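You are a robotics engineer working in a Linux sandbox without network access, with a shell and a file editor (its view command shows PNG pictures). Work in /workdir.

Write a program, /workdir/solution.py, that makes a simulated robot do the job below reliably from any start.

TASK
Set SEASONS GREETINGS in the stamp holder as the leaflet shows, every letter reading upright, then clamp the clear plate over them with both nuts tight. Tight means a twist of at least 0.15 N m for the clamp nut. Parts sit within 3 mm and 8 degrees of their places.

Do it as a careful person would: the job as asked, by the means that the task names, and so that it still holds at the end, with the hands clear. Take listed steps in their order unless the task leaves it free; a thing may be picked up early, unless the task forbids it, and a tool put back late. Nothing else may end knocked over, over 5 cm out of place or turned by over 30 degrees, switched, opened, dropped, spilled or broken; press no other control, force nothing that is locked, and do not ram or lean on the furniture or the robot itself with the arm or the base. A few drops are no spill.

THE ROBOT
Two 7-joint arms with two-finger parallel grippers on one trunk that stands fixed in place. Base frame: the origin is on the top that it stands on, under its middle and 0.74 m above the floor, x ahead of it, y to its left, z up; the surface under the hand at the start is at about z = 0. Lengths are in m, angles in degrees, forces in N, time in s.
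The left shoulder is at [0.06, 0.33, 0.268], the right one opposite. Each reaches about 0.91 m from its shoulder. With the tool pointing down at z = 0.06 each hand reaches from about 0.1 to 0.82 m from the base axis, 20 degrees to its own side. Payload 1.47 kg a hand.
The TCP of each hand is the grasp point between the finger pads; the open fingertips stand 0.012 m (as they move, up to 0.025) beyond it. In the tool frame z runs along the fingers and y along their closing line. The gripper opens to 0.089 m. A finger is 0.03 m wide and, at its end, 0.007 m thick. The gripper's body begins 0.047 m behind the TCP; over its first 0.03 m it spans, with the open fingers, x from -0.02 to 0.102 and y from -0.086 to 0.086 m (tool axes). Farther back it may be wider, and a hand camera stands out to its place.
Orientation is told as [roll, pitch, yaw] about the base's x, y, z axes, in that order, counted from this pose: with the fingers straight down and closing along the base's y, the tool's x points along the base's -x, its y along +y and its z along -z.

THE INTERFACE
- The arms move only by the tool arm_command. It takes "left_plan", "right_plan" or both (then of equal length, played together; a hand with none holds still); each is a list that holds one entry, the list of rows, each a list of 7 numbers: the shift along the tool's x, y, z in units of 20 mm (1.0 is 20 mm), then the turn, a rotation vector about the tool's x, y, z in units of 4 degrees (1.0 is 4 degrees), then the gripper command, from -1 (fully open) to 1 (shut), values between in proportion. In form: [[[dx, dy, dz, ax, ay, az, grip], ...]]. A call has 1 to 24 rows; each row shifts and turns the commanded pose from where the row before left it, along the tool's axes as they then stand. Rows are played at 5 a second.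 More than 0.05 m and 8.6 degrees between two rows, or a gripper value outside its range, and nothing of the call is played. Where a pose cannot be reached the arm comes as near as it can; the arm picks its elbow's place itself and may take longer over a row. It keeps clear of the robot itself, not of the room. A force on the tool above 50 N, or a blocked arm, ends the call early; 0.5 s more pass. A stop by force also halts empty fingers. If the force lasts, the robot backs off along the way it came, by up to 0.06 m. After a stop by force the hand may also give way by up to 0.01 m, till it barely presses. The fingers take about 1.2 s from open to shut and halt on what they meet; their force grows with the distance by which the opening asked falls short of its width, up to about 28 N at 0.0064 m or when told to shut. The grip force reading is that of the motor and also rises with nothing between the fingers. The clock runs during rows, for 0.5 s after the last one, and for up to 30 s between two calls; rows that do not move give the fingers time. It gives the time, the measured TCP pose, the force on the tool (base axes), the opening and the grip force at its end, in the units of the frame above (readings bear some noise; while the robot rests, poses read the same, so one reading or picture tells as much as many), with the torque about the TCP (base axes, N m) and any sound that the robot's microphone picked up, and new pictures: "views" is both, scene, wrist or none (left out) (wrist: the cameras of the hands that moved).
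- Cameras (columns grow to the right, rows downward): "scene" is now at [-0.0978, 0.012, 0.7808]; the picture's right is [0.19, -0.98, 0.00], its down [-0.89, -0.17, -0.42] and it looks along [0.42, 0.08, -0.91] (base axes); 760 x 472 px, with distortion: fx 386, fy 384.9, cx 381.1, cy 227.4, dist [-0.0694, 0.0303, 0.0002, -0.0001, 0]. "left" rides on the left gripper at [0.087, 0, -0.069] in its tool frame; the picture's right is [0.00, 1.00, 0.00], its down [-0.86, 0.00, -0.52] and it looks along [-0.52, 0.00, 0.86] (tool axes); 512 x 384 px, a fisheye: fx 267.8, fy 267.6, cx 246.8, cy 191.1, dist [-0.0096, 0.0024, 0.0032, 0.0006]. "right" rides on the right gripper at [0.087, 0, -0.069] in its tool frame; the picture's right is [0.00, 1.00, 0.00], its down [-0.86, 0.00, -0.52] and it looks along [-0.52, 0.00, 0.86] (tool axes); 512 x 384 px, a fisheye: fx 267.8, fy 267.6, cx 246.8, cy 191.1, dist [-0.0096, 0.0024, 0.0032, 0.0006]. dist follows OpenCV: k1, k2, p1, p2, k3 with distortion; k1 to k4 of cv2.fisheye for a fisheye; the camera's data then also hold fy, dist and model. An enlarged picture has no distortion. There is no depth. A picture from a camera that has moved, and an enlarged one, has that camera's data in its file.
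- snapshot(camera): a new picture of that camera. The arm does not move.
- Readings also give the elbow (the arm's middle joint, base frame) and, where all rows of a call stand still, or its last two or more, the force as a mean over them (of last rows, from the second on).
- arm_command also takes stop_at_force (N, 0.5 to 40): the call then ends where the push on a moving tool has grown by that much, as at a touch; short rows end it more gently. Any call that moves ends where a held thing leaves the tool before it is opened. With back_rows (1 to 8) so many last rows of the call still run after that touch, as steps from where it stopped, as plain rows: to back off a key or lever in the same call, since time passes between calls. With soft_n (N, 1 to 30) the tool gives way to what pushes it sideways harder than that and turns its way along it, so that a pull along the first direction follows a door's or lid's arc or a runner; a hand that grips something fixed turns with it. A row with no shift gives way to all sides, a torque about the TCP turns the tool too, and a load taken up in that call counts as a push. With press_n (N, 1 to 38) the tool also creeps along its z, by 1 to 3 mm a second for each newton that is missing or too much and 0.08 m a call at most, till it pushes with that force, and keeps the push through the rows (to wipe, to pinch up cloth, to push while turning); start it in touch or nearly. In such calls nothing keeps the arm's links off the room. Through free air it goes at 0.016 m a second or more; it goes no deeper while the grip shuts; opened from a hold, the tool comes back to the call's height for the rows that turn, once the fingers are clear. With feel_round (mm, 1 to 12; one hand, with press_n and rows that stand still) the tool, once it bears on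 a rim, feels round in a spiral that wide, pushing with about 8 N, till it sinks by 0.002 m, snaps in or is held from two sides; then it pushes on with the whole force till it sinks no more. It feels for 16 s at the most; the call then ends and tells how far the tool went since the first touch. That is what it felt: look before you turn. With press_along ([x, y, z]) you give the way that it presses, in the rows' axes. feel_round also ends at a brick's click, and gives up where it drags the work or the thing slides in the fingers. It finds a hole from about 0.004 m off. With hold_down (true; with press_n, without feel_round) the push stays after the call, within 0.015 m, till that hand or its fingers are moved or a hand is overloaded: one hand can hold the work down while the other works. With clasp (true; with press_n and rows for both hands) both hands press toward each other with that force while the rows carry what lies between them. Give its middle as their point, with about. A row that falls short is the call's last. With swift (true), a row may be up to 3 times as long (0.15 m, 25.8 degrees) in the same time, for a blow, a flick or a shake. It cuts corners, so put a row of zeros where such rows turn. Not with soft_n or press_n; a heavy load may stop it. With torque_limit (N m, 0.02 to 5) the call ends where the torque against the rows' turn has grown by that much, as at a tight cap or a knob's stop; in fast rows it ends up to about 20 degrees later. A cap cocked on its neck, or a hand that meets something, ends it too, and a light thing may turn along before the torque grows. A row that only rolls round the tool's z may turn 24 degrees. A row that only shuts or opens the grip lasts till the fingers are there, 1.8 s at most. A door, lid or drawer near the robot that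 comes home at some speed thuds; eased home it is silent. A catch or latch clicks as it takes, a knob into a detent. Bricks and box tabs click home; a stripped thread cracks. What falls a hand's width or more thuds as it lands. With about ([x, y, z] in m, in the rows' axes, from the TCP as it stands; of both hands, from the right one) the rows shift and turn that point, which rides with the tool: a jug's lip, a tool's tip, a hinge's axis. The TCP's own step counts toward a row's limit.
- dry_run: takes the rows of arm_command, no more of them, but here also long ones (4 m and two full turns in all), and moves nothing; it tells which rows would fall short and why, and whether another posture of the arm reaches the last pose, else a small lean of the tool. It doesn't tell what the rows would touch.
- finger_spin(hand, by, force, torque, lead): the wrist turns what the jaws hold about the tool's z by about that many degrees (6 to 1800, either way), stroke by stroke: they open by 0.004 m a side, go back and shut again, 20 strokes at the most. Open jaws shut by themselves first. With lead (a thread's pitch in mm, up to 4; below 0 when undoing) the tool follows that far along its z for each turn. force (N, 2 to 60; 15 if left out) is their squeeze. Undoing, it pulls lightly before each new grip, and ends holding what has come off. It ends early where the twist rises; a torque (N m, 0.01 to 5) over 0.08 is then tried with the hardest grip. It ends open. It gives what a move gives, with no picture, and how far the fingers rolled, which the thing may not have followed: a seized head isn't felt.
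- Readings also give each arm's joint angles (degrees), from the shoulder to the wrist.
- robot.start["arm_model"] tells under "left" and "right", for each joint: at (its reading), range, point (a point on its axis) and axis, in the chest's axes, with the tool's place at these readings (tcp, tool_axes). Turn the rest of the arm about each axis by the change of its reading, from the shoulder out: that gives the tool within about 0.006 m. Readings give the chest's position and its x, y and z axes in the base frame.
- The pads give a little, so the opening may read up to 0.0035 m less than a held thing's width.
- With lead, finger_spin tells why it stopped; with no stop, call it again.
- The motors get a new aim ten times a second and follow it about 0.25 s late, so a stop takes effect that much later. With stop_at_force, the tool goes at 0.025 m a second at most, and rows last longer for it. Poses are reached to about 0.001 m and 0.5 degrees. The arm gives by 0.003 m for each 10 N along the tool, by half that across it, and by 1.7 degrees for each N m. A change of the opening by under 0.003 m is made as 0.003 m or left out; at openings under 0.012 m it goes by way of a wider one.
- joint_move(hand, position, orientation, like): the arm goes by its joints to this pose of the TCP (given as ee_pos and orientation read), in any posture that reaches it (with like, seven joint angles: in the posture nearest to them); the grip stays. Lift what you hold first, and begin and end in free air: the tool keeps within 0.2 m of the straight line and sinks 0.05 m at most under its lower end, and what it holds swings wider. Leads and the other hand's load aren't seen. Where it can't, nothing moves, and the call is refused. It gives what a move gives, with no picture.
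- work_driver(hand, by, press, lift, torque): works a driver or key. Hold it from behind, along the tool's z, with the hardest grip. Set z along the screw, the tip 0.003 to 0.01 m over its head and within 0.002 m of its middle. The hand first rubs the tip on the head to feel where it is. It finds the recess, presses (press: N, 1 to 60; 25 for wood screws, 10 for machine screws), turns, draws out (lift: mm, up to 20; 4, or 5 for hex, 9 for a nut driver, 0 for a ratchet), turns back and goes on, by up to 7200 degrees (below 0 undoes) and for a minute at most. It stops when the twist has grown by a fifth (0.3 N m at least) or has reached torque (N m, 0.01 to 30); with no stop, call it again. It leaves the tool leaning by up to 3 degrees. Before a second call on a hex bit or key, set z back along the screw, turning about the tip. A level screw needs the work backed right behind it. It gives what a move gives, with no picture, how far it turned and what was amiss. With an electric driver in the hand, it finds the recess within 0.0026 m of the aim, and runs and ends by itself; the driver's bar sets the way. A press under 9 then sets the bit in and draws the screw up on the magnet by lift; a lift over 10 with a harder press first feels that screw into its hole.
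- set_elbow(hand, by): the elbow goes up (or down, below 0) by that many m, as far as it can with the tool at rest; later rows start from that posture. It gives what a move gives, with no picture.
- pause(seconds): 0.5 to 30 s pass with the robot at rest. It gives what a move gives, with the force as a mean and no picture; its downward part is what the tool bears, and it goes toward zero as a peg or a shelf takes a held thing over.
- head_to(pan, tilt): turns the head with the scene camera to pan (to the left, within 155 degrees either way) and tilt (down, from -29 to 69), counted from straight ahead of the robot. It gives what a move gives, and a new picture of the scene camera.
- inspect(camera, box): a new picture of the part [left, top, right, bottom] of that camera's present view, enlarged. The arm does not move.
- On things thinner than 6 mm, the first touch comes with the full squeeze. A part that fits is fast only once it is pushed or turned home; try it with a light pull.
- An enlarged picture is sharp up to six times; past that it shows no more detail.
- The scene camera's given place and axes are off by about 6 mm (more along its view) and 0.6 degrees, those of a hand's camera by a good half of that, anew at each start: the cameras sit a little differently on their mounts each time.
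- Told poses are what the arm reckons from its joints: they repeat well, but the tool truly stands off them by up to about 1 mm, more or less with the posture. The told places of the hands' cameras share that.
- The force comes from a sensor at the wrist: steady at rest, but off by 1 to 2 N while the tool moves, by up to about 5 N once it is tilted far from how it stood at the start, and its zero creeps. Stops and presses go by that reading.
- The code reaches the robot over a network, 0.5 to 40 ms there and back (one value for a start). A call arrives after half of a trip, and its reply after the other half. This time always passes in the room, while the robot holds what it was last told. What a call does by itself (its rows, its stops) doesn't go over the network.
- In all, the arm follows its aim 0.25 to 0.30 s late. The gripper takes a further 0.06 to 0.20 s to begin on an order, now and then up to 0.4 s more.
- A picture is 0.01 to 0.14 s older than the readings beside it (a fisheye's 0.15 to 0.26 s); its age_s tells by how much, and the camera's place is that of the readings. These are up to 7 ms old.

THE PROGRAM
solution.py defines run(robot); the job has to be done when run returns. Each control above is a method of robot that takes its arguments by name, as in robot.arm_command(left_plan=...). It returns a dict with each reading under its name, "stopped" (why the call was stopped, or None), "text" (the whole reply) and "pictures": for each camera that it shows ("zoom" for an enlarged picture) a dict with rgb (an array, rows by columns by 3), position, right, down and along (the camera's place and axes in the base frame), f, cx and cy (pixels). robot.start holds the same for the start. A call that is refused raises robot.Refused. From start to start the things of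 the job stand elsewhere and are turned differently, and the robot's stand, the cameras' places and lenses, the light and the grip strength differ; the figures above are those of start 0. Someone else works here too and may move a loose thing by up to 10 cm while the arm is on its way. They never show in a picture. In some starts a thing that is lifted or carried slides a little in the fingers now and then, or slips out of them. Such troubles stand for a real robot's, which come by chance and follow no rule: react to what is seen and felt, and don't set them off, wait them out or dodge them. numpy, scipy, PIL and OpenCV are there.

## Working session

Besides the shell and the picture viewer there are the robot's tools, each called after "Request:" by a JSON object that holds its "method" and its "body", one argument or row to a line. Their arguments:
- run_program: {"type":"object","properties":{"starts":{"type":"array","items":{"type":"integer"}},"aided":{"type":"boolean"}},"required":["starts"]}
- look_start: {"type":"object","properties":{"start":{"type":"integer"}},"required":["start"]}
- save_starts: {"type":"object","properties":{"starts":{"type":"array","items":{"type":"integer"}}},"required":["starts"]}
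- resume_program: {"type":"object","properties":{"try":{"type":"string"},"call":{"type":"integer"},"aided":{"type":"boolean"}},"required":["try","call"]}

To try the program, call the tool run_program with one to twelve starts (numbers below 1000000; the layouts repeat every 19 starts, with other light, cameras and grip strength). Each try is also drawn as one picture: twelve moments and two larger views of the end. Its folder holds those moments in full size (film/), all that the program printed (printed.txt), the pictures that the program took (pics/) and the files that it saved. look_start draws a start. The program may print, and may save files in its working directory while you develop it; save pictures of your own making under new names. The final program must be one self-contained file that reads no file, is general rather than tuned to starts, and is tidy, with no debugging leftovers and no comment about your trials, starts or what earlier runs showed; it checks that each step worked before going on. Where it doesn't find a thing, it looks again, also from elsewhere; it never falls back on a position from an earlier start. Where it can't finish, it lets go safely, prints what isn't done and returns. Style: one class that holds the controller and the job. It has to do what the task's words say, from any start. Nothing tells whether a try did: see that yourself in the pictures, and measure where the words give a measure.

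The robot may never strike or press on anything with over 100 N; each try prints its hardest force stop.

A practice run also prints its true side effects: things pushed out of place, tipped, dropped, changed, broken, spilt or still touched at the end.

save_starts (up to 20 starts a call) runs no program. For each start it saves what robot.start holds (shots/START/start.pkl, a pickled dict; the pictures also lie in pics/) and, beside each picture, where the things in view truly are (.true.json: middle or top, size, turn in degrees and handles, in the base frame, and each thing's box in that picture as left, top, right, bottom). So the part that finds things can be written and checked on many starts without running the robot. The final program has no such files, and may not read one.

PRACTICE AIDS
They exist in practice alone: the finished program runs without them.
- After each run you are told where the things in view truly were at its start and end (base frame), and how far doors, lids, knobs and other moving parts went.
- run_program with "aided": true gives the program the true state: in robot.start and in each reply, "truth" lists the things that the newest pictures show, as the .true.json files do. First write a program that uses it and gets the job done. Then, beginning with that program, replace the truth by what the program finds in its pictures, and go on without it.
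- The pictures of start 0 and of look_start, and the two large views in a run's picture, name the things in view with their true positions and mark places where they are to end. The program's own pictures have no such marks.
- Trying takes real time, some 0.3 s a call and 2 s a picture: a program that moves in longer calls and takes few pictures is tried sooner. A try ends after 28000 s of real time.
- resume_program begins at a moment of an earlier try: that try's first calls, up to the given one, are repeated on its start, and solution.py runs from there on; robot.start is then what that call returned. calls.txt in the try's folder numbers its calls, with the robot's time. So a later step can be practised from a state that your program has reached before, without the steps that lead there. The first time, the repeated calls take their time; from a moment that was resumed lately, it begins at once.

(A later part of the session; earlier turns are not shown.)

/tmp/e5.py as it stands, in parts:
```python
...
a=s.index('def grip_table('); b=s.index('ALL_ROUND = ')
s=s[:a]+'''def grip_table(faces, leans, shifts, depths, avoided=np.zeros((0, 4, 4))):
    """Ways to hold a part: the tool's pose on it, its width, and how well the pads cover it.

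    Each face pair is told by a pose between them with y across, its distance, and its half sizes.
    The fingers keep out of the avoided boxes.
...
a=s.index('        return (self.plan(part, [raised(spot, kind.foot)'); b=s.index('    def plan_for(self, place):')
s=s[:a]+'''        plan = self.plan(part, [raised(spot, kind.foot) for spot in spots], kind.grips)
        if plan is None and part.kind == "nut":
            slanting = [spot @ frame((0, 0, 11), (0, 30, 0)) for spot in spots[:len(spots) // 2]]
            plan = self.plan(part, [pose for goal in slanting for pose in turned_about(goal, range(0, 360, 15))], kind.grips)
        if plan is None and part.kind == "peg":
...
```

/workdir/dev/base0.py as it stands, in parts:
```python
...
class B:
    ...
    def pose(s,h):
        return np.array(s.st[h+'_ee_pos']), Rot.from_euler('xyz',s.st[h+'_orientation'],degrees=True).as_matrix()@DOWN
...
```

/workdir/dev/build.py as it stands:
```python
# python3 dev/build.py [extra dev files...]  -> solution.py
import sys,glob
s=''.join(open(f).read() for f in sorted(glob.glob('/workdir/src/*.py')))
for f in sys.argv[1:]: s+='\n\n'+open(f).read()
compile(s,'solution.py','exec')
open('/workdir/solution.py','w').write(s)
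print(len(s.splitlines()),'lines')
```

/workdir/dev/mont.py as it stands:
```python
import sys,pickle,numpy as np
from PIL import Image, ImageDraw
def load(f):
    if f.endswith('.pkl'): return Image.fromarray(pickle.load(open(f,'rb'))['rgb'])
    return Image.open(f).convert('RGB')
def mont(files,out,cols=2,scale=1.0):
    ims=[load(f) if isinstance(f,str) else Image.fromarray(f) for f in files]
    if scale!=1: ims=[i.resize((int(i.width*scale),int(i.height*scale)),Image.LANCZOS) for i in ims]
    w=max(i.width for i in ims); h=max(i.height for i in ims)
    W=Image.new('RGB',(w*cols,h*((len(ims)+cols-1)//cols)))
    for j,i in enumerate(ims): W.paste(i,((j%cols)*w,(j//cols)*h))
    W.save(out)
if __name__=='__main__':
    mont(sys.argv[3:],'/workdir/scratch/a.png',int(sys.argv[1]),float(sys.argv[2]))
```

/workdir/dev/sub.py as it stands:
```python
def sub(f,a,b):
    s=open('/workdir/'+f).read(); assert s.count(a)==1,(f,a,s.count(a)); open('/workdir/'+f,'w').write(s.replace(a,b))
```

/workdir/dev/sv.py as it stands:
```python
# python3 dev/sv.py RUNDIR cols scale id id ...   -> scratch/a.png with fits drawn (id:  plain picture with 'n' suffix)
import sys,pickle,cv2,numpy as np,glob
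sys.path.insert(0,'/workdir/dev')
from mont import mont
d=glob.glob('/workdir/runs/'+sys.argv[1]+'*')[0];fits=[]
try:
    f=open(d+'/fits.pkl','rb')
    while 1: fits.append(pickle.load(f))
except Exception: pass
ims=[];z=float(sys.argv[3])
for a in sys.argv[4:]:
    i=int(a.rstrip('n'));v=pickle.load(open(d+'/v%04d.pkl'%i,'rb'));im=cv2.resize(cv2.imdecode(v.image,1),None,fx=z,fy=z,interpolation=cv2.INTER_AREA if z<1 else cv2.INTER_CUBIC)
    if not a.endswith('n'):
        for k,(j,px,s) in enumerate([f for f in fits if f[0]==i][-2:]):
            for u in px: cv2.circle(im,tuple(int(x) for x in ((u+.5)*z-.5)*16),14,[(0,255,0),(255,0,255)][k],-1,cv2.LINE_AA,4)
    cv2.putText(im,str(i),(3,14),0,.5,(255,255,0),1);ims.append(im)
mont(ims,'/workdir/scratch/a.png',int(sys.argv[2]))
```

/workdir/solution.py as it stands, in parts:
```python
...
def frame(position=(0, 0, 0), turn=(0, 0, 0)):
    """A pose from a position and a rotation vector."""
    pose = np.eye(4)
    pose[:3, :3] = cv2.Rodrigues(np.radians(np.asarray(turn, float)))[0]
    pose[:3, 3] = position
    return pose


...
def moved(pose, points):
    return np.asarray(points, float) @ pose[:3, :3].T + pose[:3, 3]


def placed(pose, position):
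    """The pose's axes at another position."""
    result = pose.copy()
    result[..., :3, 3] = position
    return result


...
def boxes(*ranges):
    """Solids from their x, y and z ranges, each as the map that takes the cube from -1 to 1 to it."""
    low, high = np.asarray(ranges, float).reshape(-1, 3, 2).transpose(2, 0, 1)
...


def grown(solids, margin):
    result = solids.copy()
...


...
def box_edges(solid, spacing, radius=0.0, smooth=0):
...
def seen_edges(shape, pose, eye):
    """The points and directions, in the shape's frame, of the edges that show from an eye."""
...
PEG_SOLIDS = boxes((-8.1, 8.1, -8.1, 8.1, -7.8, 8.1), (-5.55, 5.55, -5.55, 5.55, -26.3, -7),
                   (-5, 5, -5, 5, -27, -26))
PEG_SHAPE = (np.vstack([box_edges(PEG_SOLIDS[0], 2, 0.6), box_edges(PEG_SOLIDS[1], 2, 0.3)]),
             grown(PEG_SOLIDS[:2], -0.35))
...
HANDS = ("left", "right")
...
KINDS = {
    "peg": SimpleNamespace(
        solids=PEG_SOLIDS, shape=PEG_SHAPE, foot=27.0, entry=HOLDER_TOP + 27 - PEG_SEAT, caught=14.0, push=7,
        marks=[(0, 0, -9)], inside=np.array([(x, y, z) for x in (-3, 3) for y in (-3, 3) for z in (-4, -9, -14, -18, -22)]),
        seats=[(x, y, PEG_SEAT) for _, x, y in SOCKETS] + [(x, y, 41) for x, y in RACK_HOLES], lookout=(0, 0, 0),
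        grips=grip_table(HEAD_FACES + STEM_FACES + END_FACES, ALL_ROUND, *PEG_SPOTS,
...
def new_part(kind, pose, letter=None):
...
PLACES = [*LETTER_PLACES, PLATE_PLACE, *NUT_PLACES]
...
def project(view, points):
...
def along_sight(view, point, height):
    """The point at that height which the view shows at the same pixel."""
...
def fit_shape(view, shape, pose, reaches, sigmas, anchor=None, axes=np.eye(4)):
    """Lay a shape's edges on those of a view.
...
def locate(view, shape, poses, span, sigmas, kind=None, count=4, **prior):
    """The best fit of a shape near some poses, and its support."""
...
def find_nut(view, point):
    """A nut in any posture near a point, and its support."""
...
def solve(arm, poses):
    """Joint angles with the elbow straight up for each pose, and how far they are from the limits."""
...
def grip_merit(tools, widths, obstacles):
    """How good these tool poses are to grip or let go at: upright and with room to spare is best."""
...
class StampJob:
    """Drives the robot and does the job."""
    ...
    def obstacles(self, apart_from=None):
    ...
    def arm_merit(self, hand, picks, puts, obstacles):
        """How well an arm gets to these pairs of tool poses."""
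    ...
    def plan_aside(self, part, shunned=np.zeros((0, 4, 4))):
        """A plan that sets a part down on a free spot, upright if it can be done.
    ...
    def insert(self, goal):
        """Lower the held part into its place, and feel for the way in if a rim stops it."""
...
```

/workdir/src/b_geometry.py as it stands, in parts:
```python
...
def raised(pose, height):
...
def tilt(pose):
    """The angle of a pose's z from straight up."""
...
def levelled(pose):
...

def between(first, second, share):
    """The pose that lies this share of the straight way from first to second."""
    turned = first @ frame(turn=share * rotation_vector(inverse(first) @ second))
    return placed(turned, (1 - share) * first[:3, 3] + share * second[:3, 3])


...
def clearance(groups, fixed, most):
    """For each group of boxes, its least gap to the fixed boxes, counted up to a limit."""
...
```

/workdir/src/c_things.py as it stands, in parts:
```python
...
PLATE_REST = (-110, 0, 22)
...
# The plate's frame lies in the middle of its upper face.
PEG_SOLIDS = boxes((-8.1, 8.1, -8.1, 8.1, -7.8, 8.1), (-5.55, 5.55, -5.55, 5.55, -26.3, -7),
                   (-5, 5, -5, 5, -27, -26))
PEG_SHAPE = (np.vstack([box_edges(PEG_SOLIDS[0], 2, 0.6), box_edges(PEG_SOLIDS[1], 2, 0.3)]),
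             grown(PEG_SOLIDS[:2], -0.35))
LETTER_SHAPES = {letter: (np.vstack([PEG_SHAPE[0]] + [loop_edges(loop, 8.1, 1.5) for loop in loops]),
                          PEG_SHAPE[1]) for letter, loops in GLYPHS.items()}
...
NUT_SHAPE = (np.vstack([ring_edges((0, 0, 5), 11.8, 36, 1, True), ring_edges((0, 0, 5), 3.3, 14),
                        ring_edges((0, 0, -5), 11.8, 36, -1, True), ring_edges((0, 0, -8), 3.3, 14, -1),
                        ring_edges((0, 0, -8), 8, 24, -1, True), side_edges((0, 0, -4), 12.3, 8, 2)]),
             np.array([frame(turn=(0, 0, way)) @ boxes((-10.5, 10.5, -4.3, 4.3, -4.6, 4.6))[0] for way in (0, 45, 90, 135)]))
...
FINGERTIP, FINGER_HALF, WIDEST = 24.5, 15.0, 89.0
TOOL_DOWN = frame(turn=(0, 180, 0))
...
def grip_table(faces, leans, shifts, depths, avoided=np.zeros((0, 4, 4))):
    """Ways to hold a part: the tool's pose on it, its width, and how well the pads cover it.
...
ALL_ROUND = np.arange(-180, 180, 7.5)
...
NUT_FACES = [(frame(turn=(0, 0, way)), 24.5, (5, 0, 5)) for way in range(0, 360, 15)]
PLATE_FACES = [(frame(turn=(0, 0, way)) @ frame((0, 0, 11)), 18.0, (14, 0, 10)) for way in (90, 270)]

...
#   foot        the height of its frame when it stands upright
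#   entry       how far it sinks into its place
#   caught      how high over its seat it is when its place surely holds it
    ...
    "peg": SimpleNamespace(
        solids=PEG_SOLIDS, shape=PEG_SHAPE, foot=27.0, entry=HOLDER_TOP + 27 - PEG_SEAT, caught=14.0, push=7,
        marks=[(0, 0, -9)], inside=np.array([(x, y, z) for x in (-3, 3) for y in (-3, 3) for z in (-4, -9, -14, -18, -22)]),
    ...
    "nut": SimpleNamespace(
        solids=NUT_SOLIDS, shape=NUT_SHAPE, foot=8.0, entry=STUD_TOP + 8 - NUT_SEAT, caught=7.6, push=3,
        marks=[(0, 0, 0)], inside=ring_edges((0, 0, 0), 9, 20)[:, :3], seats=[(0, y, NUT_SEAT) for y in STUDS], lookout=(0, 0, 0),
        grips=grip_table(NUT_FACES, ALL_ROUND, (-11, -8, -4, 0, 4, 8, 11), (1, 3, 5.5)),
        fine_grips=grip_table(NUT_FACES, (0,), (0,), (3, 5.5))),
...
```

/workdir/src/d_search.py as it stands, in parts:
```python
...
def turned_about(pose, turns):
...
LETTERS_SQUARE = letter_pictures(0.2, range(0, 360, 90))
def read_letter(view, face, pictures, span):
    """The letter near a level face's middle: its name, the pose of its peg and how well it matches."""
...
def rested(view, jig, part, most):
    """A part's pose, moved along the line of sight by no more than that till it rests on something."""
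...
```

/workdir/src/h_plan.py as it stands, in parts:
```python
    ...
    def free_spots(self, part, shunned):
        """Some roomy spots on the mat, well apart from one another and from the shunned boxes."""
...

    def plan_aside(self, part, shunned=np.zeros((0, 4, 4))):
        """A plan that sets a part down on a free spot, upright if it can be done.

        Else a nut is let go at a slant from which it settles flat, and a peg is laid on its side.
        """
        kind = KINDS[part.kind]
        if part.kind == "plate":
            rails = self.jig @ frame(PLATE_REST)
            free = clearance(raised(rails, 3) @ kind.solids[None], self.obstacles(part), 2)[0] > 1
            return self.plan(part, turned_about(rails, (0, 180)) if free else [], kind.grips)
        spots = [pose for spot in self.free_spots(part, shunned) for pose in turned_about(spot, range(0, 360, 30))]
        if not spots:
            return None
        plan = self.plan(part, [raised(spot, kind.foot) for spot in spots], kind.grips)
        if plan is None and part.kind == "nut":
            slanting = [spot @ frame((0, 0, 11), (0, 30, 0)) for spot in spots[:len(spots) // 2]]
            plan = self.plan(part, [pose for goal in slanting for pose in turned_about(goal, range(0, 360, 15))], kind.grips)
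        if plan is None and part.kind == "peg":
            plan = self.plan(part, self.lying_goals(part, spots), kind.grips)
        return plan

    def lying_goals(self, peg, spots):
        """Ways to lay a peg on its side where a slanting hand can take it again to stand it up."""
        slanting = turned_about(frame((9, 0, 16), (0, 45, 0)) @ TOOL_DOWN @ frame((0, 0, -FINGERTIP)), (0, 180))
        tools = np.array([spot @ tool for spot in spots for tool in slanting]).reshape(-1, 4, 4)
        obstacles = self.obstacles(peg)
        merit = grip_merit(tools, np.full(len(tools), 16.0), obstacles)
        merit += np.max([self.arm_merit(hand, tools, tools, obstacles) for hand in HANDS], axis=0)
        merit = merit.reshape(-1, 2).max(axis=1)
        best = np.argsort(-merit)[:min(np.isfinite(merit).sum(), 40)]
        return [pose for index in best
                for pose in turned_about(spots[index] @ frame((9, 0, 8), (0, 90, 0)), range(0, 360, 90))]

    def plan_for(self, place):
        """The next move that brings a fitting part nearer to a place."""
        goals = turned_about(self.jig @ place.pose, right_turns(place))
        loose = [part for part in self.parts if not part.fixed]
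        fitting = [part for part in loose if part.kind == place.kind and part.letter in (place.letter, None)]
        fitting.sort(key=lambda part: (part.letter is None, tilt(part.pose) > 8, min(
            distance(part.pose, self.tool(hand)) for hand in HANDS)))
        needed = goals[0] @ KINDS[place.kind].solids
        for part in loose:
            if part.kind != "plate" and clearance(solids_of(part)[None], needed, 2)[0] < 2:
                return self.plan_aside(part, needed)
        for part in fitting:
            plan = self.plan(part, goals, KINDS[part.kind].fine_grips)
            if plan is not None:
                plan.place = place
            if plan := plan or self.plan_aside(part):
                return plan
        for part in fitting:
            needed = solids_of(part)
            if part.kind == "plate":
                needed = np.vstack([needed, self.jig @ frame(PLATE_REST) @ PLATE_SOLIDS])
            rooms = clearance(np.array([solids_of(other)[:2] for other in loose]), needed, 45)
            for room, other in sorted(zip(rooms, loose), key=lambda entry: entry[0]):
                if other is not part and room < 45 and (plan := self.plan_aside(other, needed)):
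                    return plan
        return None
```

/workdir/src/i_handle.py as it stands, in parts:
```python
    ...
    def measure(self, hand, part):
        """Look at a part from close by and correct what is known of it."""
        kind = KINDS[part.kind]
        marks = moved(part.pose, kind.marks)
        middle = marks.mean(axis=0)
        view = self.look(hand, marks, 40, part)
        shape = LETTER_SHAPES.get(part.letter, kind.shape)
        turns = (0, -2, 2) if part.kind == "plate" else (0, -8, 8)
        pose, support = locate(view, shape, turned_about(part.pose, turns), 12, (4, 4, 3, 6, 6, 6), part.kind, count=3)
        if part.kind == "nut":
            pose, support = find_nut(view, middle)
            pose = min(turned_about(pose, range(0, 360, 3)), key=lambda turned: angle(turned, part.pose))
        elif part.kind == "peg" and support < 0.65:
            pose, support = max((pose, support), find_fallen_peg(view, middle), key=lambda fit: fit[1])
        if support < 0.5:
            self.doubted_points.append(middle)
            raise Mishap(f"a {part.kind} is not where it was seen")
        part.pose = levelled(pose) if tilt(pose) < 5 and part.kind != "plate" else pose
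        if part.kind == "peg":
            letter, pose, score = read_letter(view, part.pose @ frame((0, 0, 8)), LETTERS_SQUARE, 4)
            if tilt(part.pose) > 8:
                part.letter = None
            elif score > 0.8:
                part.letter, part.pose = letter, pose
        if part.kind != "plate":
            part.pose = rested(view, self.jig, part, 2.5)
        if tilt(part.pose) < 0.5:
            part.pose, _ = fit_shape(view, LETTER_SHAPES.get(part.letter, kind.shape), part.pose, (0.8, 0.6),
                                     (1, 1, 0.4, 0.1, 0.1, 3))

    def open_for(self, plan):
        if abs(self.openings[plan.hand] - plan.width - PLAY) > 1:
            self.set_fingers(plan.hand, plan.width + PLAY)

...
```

View /workdir/scratch/a.png

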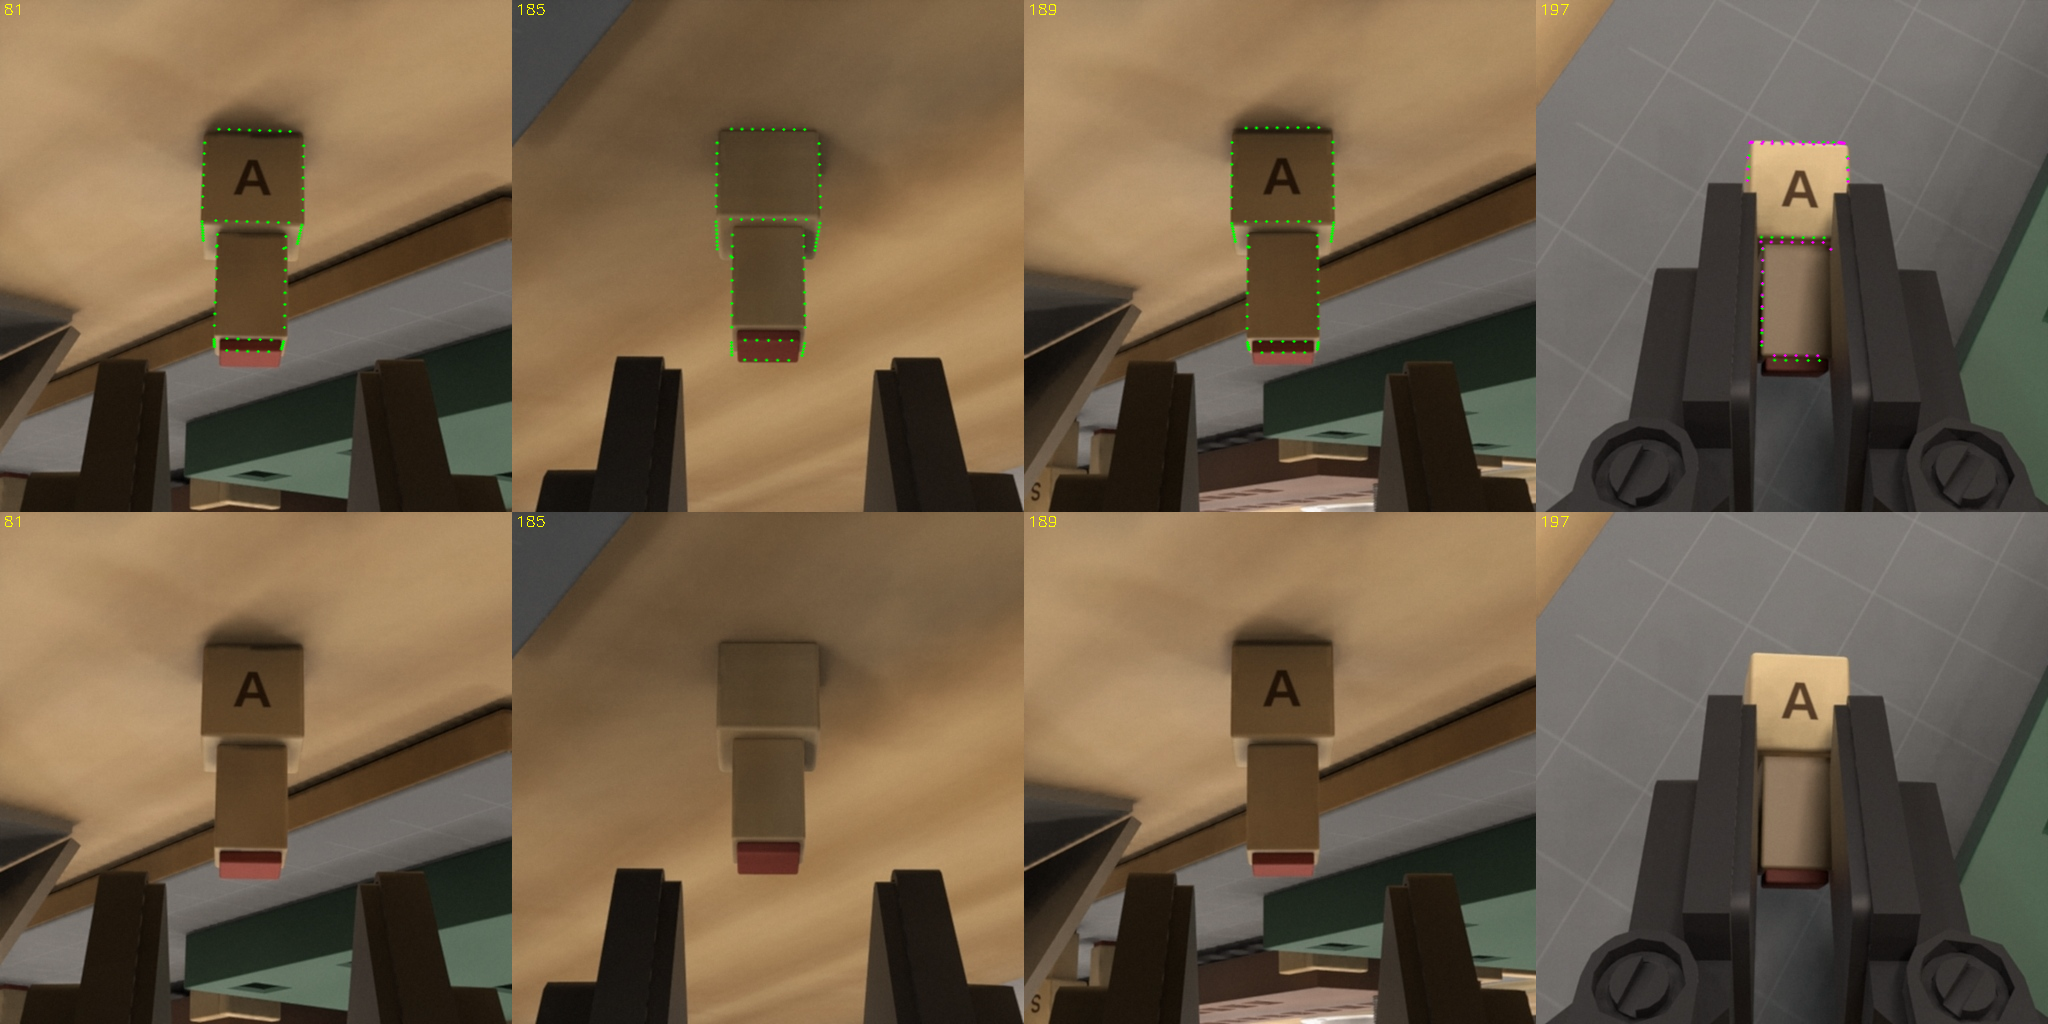

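```bash
cd /workdir && cat > /tmp/h3.py <<'E'
exec(open('/workdir/solution.py').read())
import pickle,glob,sys
sys.path.insert(0,'/workdir/dev')
from mont import mont
np.set_printoptions(precision=2,suppress=True)
ims=[]
def shape(end,half=5.55,tip=None,hh=8.1,hb=-7.8):
    S=boxes((-hh,hh,-hh,hh,hb,8.1),(-half,half,-half,half,end,-7))
    e=[box_edges(S[0],2,0.6),box_edges(S[1],2,0.3)]
    if tip:
        S=np.vstack([S,boxes((-tip[0],tip[0],-tip[0],tip[0],tip[1],end+0.5))]); e.append(box_edges(S[2],2,0.1))
    return np.vstack(e),grown(S,-0.35)
for d,i,p0 in (('030_start5',81,frame((500,-242,8),(157,-84,0))),('030_start5',185,frame((500.4,-242,8),(157,-84,0))),('030_start5',189,frame((500.4,-242,8),(157,-84,0)))):
    v=pickle.load(open('/workdir/runs/%s/v%04d.pkl'%(d,i),'rb')); im=cv2.imdecode(v.image,1); v.image=im.astype(np.float32); v.blockers=v.blockers[:4]
    r=np.array([157,-84,0.]); p0=frame((500.4,-242,8),r/np.linalg.norm(r)*180)
    head=(box_edges(PEG_SOLIDS[0],2,0.6),PEG_SHAPE[1])
    p,s=locate(v,head,[p0],8,(4,4,0.1,0.1,0.1,6))
    p=placed(p,along_sight(v,p[:3,3],8)); p,s=fit_shape(v,head,p,(1,.6),(4,4,0.05,0.1,0.1,6))
    print(i,p[:3,3],s,[(e,round(fit_shape(v,shape(e),p,(1.5,1,.6),(4,4,3,6,6,6))[0][2,3],1)) for e in (-24,-25,-26.3)])
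    c=project(v,moved(p,(0,0,-10))); Z=3
    im=cv2.warpAffine(im,np.array([[Z,0,300-Z*c[0]],[0,Z,420-Z*c[1]]]),(600,840),flags=cv2.INTER_CUBIC)
    pts=moved(p,seen_edges(shape(-25,5.5,(4.8,-27)),p,v.pose[:3,3])[0])
    for u in (project(v,pts)-c)*Z+(300,420): cv2.circle(im,tuple(int(x) for x in u*16),20,(0,255,0),-1,cv2.LINE_AA,4)
    ims.append(im)
mont(ims,'/workdir/scratch/a.png',4)
E
python3 /tmp/h3.py; grep -i -m3 "peg_A\|peg A\| A " runs/030_start5/*.txt | cut -c1-200 | head -5; ls runs/030_start5 | grep -v "^v0"
```

```text
81 [ 503.28 -243.97    7.99] 0.6860521876400552 [(-24, np.float64(7.6)), (-25, np.float64(6.1)), (-26.3, np.float64(7.3))]
185 [ 501.29 -243.23    7.99] 0.7822370267313341 [(-24, np.float64(6.1)), (-25, np.float64(6.9)), (-26.3, np.float64(7.5))]
189 [ 507.02 -252.92    8.  ] 0.23887529989107448 [(-24, np.float64(5.6)), (-25, np.float64(5.7)), (-26.3, np.float64(6.3))]
runs/030_start5/log.txt:  98.6   155 c74 plan A ('right', None, [502.0, -243.0, 8.0], 'tilt 37/53', [0.2, 0.0, 39.9], ('aside', [240.0, -177.0, 18.0], 90))
runs/030_start5/log.txt: 107.5   166 c81 plan A ('right', None, [499.0, -238.0, 4.0], 'tilt 39/45', [2.1, 0.0, 38.1], ('aside', [435.0, 194.0, 18.0], 90))
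runs/030_start5/log.txt: 119.2   194 c97 plan A ('right', None, [501.0, -243.0, 8.0], 'tilt 37/53', [0.2, 0.0, 39.9], ('aside', [240.0, -177.0, 18.0], 90))
calls.txt
film
film.png
fits.pkl
log.txt
pics
prepared.pkl
printed.txt
solution.py
```

View /workdir/scratch/a.png

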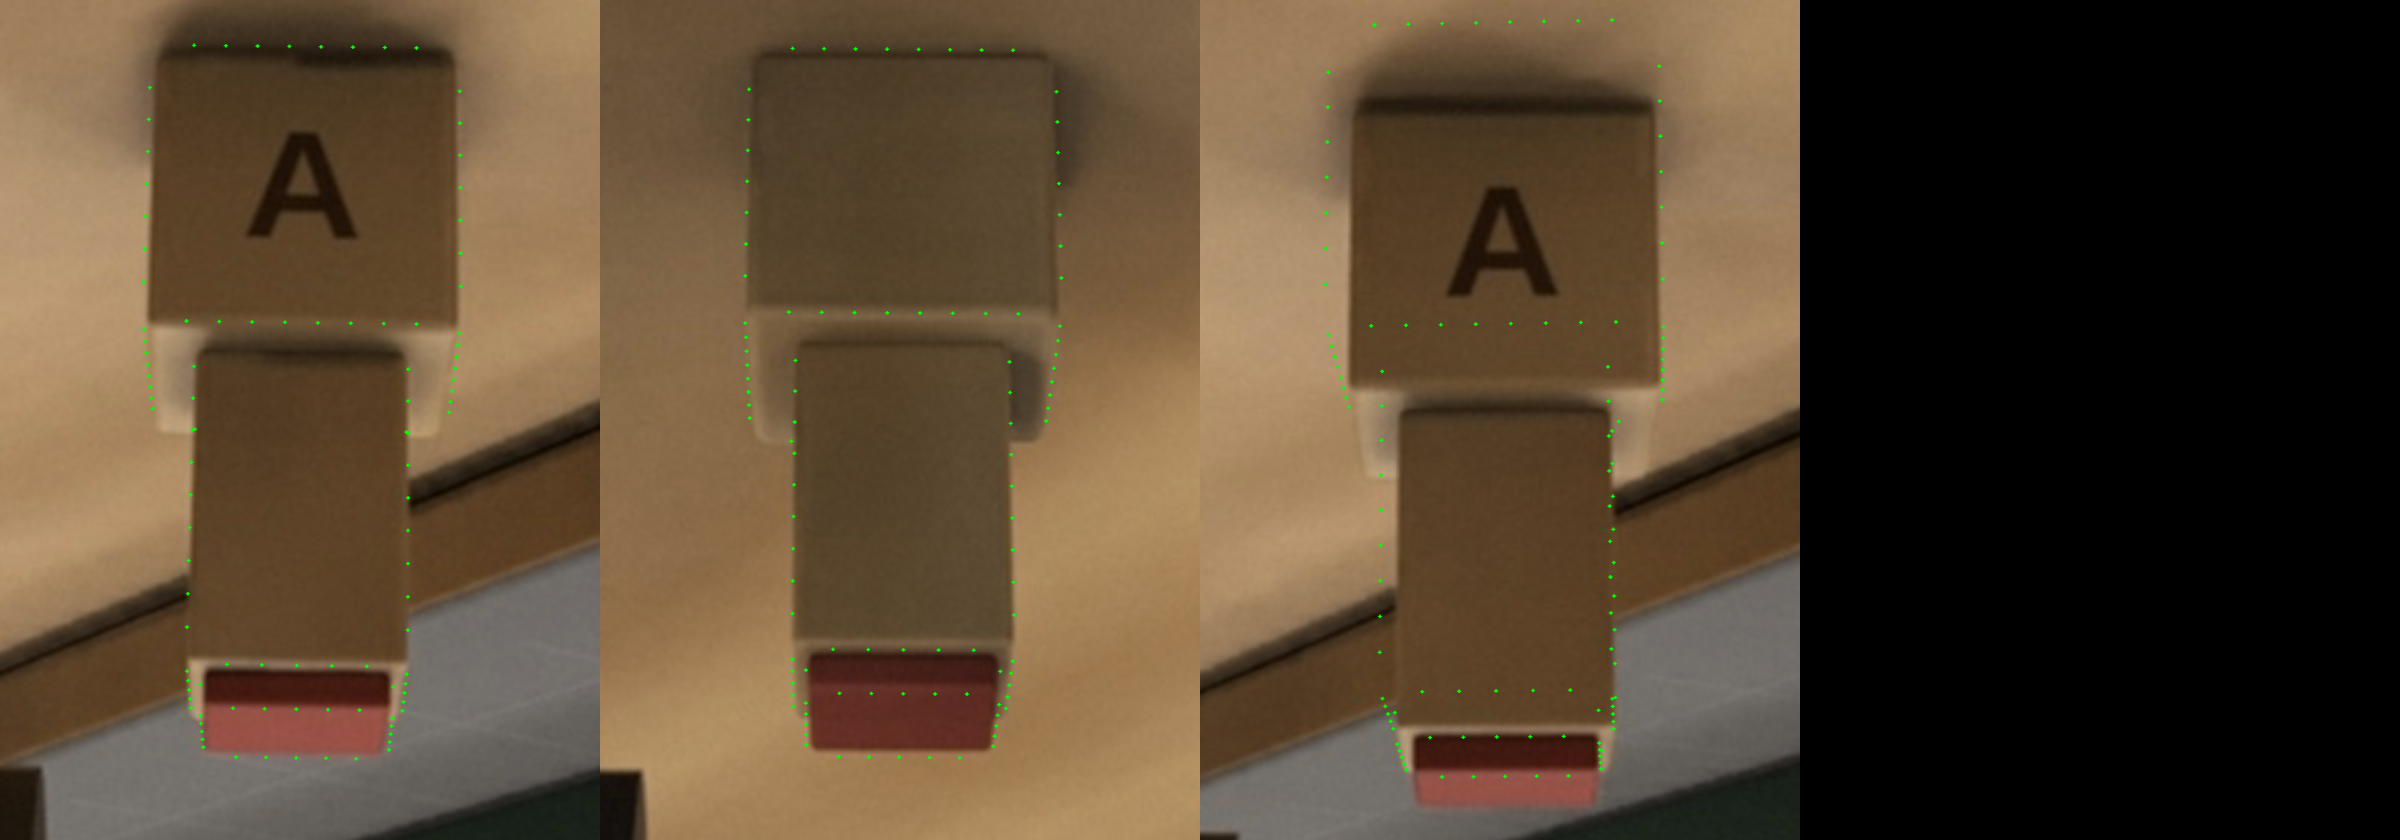

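```bash
cd /workdir && python3 - <<'E'
exec(open('dev/sub.py').read())
sub('src/c_things.py','''(-5.55, 5.55, -5.55, 5.55, -26.3, -7),
                   (-5, 5, -5, 5, -27, -26))
PEG_SHAPE = (np.vstack([box_edges(PEG_SOLIDS[0], 2, 0.6), box_edges(PEG_SOLIDS[1], 2, 0.3)]),
             grown(PEG_SOLIDS[:2], -0.35))''','''(-5.5, 5.5, -5.5, 5.5, -25, -7),
                   (-4.7, 4.7, -4.7, 4.7, -27, -24))
PEG_SHAPE = (np.vstack([box_edges(solid, 2, radius) for solid, radius in zip(PEG_SOLIDS, (0.6, 0.3, 0.1))]),
             grown(PEG_SOLIDS, -0.35))''')
sub('src/b_geometry.py','''def between(''','''def squared(pose, most):
    """The pose turned by less than that so that one of its axes stands plumb, or None."""
    axis = pose[:3, np.argmax(np.abs(pose[2, :3]))]
    turn = np.degrees(np.cross(axis * np.sign(axis[2]), (0, 0, 1)))
    return placed(frame(turn=turn) @ pose, pose[:3, 3]) if np.linalg.norm(turn) < most else None


def between(''')
E
python3 dev/build.py; grep -n "survey" runs/030_start10/log.txt | tail -4 | cut -c1-220; awk '$1>=790 && $1<=830' runs/030_start10/log.txt | grep -v "travel\|   fit" | cut -c1-190 | head -20; grep -m1 survey runs/030_start10/log.txt
```

```text
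1653 lines
646: 823.4  1751 c546 survey nut(216,364,12 t89)
684: 848.0  1806 c583 survey nut(216,364,13 t90)
719: 873.0  1865 c620 survey nut(216,364,13 t90)
724: 879.0  1883 c630 survey nut(402,230,43 t37)
 795.6  1672 c485   text fingers rolled: 931.0 | strokes: 7
 795.6  1672 c485 spin left 931 {} rolled 931.0 tool [389.5 220.5  81. ] [171.5 -50.5   0.1] T [0.03, -0.08, 0.0] F [-0.6, -0.1, -0.9]
 797.7  1675 c487   glide left err [0.3 0.5 0.9] [-0. -0.  0.] z 126.9 F [-0.7, 0.0, -0.9] w 34.3 
 797.7  1676 c488     locate v488 sup 0.89 [389.83 219.93  62.8 ] [ -0.1  -1.1 -67.9]
 797.7  1676 c488     locate v488 sup 0.90 [389.65 220.05  62.52] [-0.3 -0.4 -0.1]
 797.7  1676 c488     locate v488 sup 0.59 [389.61 220.08  62.43] [179.7   0.1   0.4]
 797.7  1677 c488     locate v488 sup 0.90 [389.84 219.96  62.8 ] [-0.4 -0.8  4.2]
 797.7  1677 c488 measure nut None [388.95 220.56  61.26] [  0.    0.  -60.1] tilt 0 
 797.7  1678 c488 plan nut None
 797.7  1678 c488 MISHAP in fill no nut can be taken
 797.7  1678 c488 RECOVER holds False
 800.9  1703 c510 survey 
 800.9  1703 c510 plan nut None
 800.9  1703 c510 MISHAP in fill no nut can be taken
 800.9  1703 c510 RECOVER holds False
 809.9  1730 c533   glide left err [ 0.  -0.2 -0.2] [-0.4 -0.1  0. ] z 209.8 F [-0.3, 0.0, -1.0] w 34.3 
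 812.3  1734 c536   glide left err [0.3 0.2 0.3] [-0.   0.1  0. ] z 210.3 F [-0.6, -0.2, -0.9] w 34.3 
 814.7  1737 c539   glide left err [-0.1 -0.1 -0.2] [-0.   0.1  0. ] z 209.8 F [-0.4, 0.0, -0.7] w 34.3 
 819.6  1744 c542   glide left err [0.3 0.1 0.1] [-0.3 -0.3  0.1] z 210.1 F [-0.4, 0.0, -0.9] w 34.3 
 823.4  1749 c545   glide left err [-0.3  0.   0. ] [ 0.  -0.1  0. ] z 210.0 F [-0.2, -0.2, -1.3] w 34.3 
  44.8    89 c55 survey T(455,338,41) I(476,56,37) S(506,253,37) S(419,-38,37) G(371,428,37) A(361,-195,37) N(301,359,37) S(503,141,37) O(488,-167,37) R(449,204,37) G(346,-113,41) E(284,-177,37) S(455,246,37) E(484,411,37) nut(298,-112,18) E(299,397,37) N(417,-200,37) plate(200,123,9 t5)
```

```bash
cd /workdir && sed -n '640,650p' runs/030_start10/log.txt | cut -c1-200; cat /tmp/p1.py; python3 dev/sv.py 030_start10 3 1 4n 540n 543n
```

```text
 823.4  1751 c546     locate v546 sup 0.00 [654.72 216.55   6.88] [0. 0. 0.]
 823.4  1751 c546     locate v546 sup 0.00 [654.72 216.55   6.88] [180.   0.   0.]
 823.4  1751 c546     locate v546 sup 0.00 [654.72 216.55   6.88] [0. 0. 0.]
 823.4  1751 c546     locate v546 sup 0.13 [358.79 114.16  11.34] [-0.1 -0.2 -1.5]
 823.4  1751 c546     locate v546 sup 0.22 [401.72 128.51  15.21] [-0.   0.4 -2. ]
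 823.4  1751 c546     locate v546 sup 0.17 [571.54 125.59   6.77] [-0.1 -0.  -7.1]
 823.4  1751 c546 survey nut(216,364,12 t89)
 823.4  1752 c546 plan nut None
 823.4  1752 c546 MISHAP in fill no nut can be taken
 823.4  1752 c546 RECOVER holds False
 828.4  1757 c547   travel left [300. 380. 440.] [-12. -39.   0. 115.   0. 104. -12.]
exec(open('/workdir/solution.py').read())
import pickle,time
np.set_printoptions(precision=1,suppress=True)
class R:
    start=pickle.load(open('/workdir/shots/18/start.pkl','rb'))
job=StampJob(R); job.mounts,job.jig,job.leaflet,job.lenses=pickle.load(open('/workdir/runs/029_start18/prepared.pkl','rb'))
rng=np.random.default_rng(0)
for p in LETTER_PLACES[:14]:
    job.parts.append(new_part('peg',job.jig@p.pose,p.letter)); job.parts[-1].fixed=True
job.parts+= [new_part('plate',frame((205,20,8),(0,0,10))),new_part('nut',frame((289,-197,18)))]
base=list(job.parts)
cases=[('peg',frame((489,23,18),(0,0,h))@frame(turn=(0,90,0))) for h in (0,60,135,180)]+[('peg',frame((535,-161,8),(0,0,-50))@frame(turn=(0,90,0))),('peg',frame((500,-243,18),(180,0,0))),('peg',frame((150,-150,8),(180,0,0))),('peg',frame((150,150,8),(90,0,0))),('nut',frame((150,-100,12.3),(90,0,0))),('nut',frame((150,-100,5),(180,0,0)))]
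for kind,pose in cases:
    part=new_part(kind,pose); job.parts=base+[part]; out=[]
    for k in range(4):
        t=time.time(); p=job.plan_aside(part)
        if p is None: out.append('NONE'); break
        out.append('%s w%.0f %.0f/%.0f %s t%.0f %.1fs'%(p.hand[0],p.width,180-tilt(part.pose@p.grip),180-tilt(p.goal@p.grip),p.goal[:2,3].round(),tilt(p.goal),time.time()-t)); part.pose=p.goal
        if tilt(p.goal)<31: break
    print(kind,pose[:3,3],' -> '.join(out))
```

View /workdir/scratch/a.png

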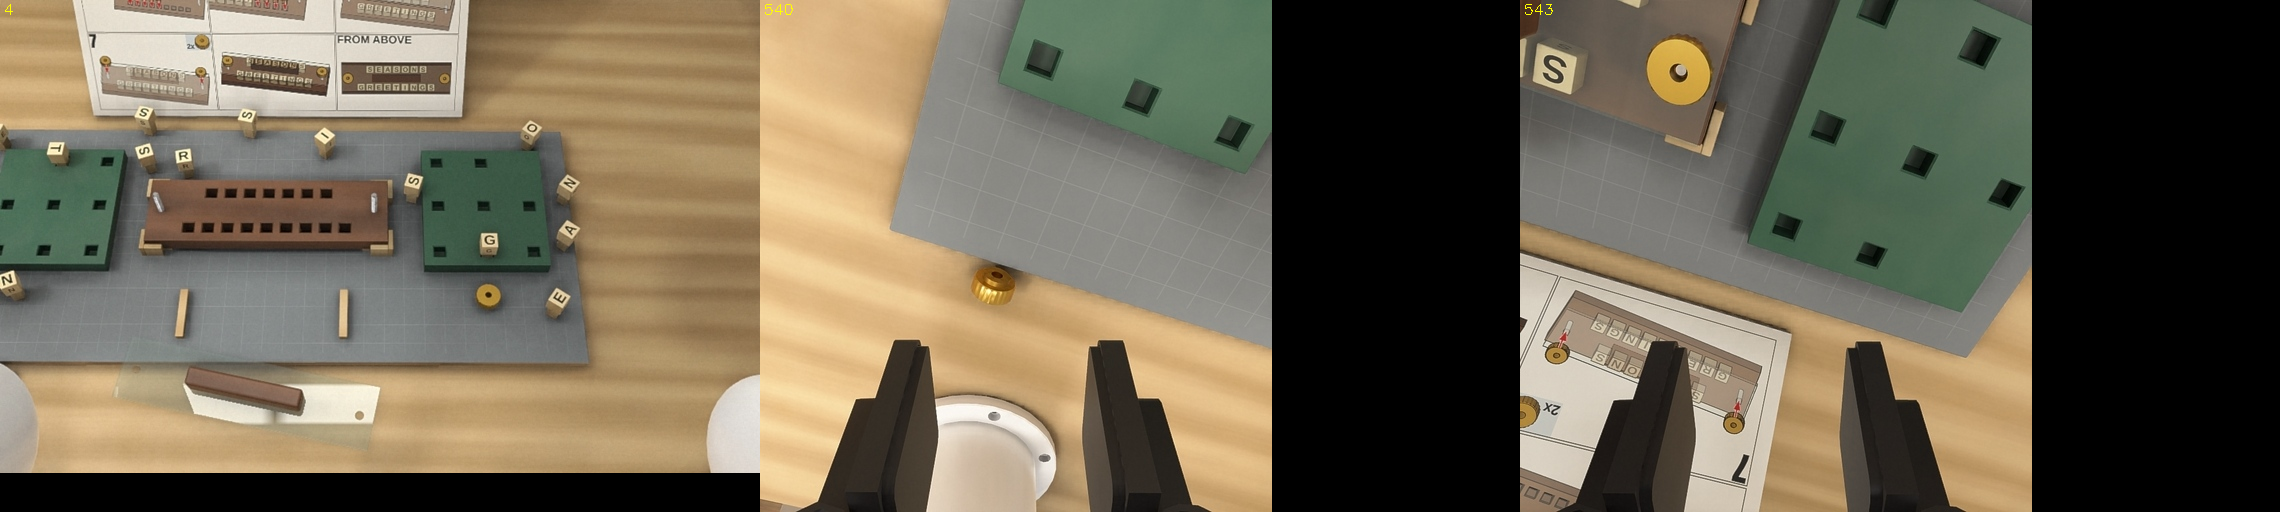

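```bash
cd /workdir && grep -E "locate v540" runs/030_start10/log.txt | head -5; cat > /tmp/p2.py <<'E'
exec(open('/workdir/solution.py').read())
import pickle,time
np.set_printoptions(precision=1,suppress=True)
class R:
    start=pickle.load(open('/workdir/shots/10/start.pkl','rb'))
job=StampJob(R); job.mounts,job.jig,job.leaflet,job.lenses=pickle.load(open('/workdir/runs/030_start10/prepared.pkl','rb'))
for p in PLACES[:18]:
    job.parts.append(new_part(p.kind,job.jig@p.pose,p.letter)); job.parts[-1].fixed=True
v=pickle.load(open('/workdir/runs/030_start10/v0540.pkl','rb')); v.image=cv2.imdecode(v.image,1).astype(np.float32)
pose,s=find_nut(v,np.array([216,364,12.])); print(pose,s)
part=new_part('nut',pose); job.parts.append(part); T=KINDS['nut'].grips
picks=pose@T.poses; ob=job.obstacles(part)
m=T.holds+grip_merit(picks,T.widths,ob); ok=np.isfinite(m); print(ok.sum())
for hand in HANDS:
    a=job.arm_merit(hand,picks[ok],picks[ok],ob); f=np.isfinite(a); print(hand,f.sum())
    if f.any():
        z=picks[ok][f][:,:3,2]; print(np.unique((z*5).round()/5,axis=0))
        print('angle tool z to nut -z', np.unique(np.degrees(np.arccos(-z@pose[:3,2])).round()))
    ang,sl=solve(job.arms[hand],picks[ok]); print('slack',np.sort(sl)[-5:], (sl>5).sum())
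print(job.plan_aside(part))
E
python3 /tmp/p2.py
```

```text
 823.4  1750 c546     locate v540 sup 0.54 [216.18 363.82  10.2 ] [ 0.2 -0.   0. ]
 823.4  1750 c546     locate v540 sup 0.57 [216.65 364.44  10.93] [179.6   0.    0.2]
 823.4  1750 c546     locate v540 sup 0.92 [215.87 364.28  12.07] [ 70.8 -66.  -67.3]
[[  0.1   0.   -1.  215.8]
 [ -1.   -0.   -0.1 364.3]
 [ -0.    1.    0.   12.1]
 [  0.    0.    0.    1. ]] 0.9079995449316616
65
left 6
[[-0.8 -0.2 -0.6]
 [-0.6 -0.2 -0.8]
 [-0.6  0.2 -0.8]]
angle tool z to nut -z [127. 128. 135.]
slack [16.6 16.9 17.1 17.4 17.6] 31
right 4
[[-0.4  0.2 -0.8]
 [-0.2  0.2 -1. ]]
angle tool z to nut -z [105. 112.]
slack [27.4 29.9 30.6 35.3 35.6] 12
None
```

```bash
cd /workdir && python3 - <<'E'
exec(open('dev/sub.py').read())
s=open('src/h_plan.py').read()
a=s.index('    def plan_aside'); b=s.index('    def plan_for')
s=s[:a]+'''    def plan_aside(self, part, shunned=np.zeros((0, 4, 4))):
        """A plan that sets a part down on a free spot, upright if it can be done.

        Else a nut is let go at a slant from which it settles flat, or the part is laid on its side.
        """
        kind = KINDS[part.kind]
        if part.kind == "plate":
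            rails = self.jig @ frame(PLATE_REST)
            free = clearance(raised(rails, 3) @ kind.solids[None], self.obstacles(part), 2)[0] > 1
            return self.plan(part, turned_about(rails, (0, 180)) if free else [], kind.grips)
        spots = [pose for spot in self.free_spots(part, shunned) for pose in turned_about(spot, range(0, 360, 30))]
        if not spots:
            return None
        plan = self.plan(part, [raised(spot, kind.foot) for spot in spots], kind.grips)
        if plan is None and part.kind == "nut":
            slanting = [spot @ frame((0, 0, 11), (0, 30, 0)) for spot in spots[:len(spots) // 2]]
            plan = self.plan(part, [pose for goal in slanting for pose in turned_about(goal, kind.turns)], kind.grips)
        return plan or self.plan(part, self.lying_goals(part, spots), kind.grips)

    def lying_goals(self, part, spots):
        """Ways to lay a part on its side where a slanting hand can take it again to stand it up."""
        kind = KINDS[part.kind]
        slanting = turned_about(frame((9, 0, 16), (0, 45, 0)) @ TOOL_DOWN @ frame((0, 0, -FINGERTIP)), (0, 180))
        tools = np.array([spot @ tool for spot in spots for tool in slanting]).reshape(-1, 4, 4)
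        obstacles = self.obstacles(part)
        merit = grip_merit(tools, np.full(len(tools), kind.fine_grips.widths[0]), obstacles)
        merit += np.max([self.arm_merit(hand, tools, tools, obstacles) for hand in HANDS], axis=0)
        merit = merit.reshape(-1, 2).max(axis=1)
        best = np.argsort(-merit)[:min(np.isfinite(merit).sum(), 40)]
        return [pose for index in best for pose in turned_about(spots[index] @ kind.lying, kind.turns)]

'''+s[b:]
open('src/h_plan.py','w').write(s)
sub('src/c_things.py','''#   entry       how far''','''#   lying       its pose when it lies on its side
#   turns       the turns about its z that leave its body the same
#   entry       how far''')
sub('src/c_things.py','''shape=PEG_SHAPE, foot=27.0, entry''','''shape=PEG_SHAPE, foot=27.0, lying=frame((9, 0, 8), (0, 90, 0)), turns=range(0, 360, 90),
        entry''')
sub('src/c_things.py','''shape=NUT_SHAPE, foot=8.0, entry''','''shape=NUT_SHAPE, foot=8.0, lying=frame((5, 0, 12.4), (0, 90, 0)), turns=range(0, 360, 15),
        entry''')
s=open('src/i_handle.py').read()
a=s.index('        part.pose = levelled(pose) if tilt'); b=s.index('    def open_for')
s=s[:a]+'''        part.pose = pose
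        if part.kind == "plate":
            return
        square = squared(pose, 7)
        if square is not None:
            part.pose = square
        if part.kind == "peg":
            letter, pose, score = read_letter(view, part.pose @ frame((0, 0, 8)), LETTERS_SQUARE, 4)
            if tilt(part.pose) > 8:
                part.letter = None
            elif score > 0.8:
                part.letter, part.pose = letter, pose
        part.pose = rested(view, self.jig, part, 6 if square is not None and tilt(square) > 8 else 2.5)
        if square is not None:
            part.pose, _ = fit_shape(view, LETTER_SHAPES.get(part.letter, kind.shape), part.pose, (1.2, 0.8, 0.6),
                                     (1, 1, 0.4, 0.1, 0.1, 3))

'''+s[b:]
open('src/i_handle.py','w').write(s)
E
python3 dev/build.py; cat >> /tmp/p2.py <<'E'
base=job.parts[:-1]
for kind,pose in [('nut',pose),('nut',frame((150,-100,5),(180,0,0))),('nut',frame((300,-100,15),(180,0,0))),('nut',frame((216,364,12.3),(0,90,0))),('nut',frame((216,364,12.3),(90,0,0))),('nut',frame((200,330,8))),('nut',frame((160,330,8))),('peg',frame((200,330,8),(0,-90,0))),('peg',frame((170,330,27)))]:
    part=new_part(kind,pose); job.parts=base+[part]; out=[]
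    for k in range(4):
        t=time.time(); p=job.plan_aside(part)
        if p is None: out.append('NONE %.1fs'%(time.time()-t)); break
        out.append('%s w%.0f %.0f/%.0f %s t%.0f %.1fs'%(p.hand[0],p.width,180-tilt(part.pose@p.grip),180-tilt(p.goal@p.grip),p.goal[:2,3].round(),tilt(p.goal),time.time()-t)); part.pose=p.goal
        if tilt(p.goal)<31: break
    print(kind,pose[:3,3],'t%.0f'%tilt(pose),' -> '.join(out))
E
python3 /tmp/p2.py | tail -9
```

```text
1659 lines
nut [215.8 364.3  12.1] t89 r w24 23/15 [271. 145.] t90 6.7s -> r w24 15/45 [276. -13.] t30 3.6s
nut [ 150. -100.    5.] t180 NONE 3.2s
nut [ 300. -100.   15.] t180 NONE 3.8s
nut [216.  364.   12.3] t90 l w24 47/15 [255.  77.] t30 2.7s
nut [216.  364.   12.3] t90 NONE 2.4s
nut [200. 330.   8.] t0 r w24 8/7 [475. 148.] t0 2.6s
nut [160. 330.   8.] t0 r w24 60/60 [256. -13.] t0 2.1s
peg [200. 330.   8.] t90 r w16 15/15 [267. 143.] t90 1.8s -> r w16 37/52 [266. -83.] t0 1.4s
peg [170. 330.  27.] t0 r w16 30/30 [475. 228.] t0 1.7s
```

```bash
cd /workdir && python3 - <<'E'
exec(open('dev/sub.py').read())
sub('src/c_things.py','''PLATE_FACES =''','''FLAT_FACES = [(frame((0, 0, -1.5), (way, 0, 0)), 13.0, (7, 0, 7)) for way in (90, -90)]
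PLATE_FACES =''')
sub('src/c_things.py','''grip_table(NUT_FACES, ALL_ROUND, (-11, -8, -4, 0, 4, 8, 11), (1, 3, 5.5))''','''grip_table(NUT_FACES + FLAT_FACES, ALL_ROUND, (-12.5, -11, -8, -4, 0, 4, 8, 11, 12.5), (1, 2, 3.5, 5.5))''')
E
python3 dev/build.py; time python3 /tmp/p2.py | tail -9; time python3 -c "exec(open('/workdir/solution.py').read())"
```

```text
1660 lines
nut [215.8 364.3  12.1] t89 r w24 23/15 [271. 145.] t90 10.2s -> r w24 15/45 [276. -13.] t30 4.9s
nut [ 150. -100.    5.] t180 NONE 4.6s
nut [ 300. -100.   15.] t180 NONE 5.1s
nut [216.  364.   12.3] t90 l w24 47/15 [475. 148.] t30 4.3s
nut [216.  364.   12.3] t90 NONE 18.1s
nut [200. 330.   8.] t0 r w24 8/7 [475. 148.] t0 3.3s
nut [160. 330.   8.] t0 r w24 60/60 [256. -13.] t0 2.8s
peg [200. 330.   8.] t90 r w16 15/15 [267. 143.] t90 1.6s -> r w16 37/52 [266. -83.] t0 1.1s
peg [170. 330.  27.] t0 r w16 30/30 [475. 228.] t0 1.4s
real	1m11.667s
user	1m8.371s
sys	0m3.291s

real	0m1.966s
user	0m2.058s
sys	0m0.076s
```

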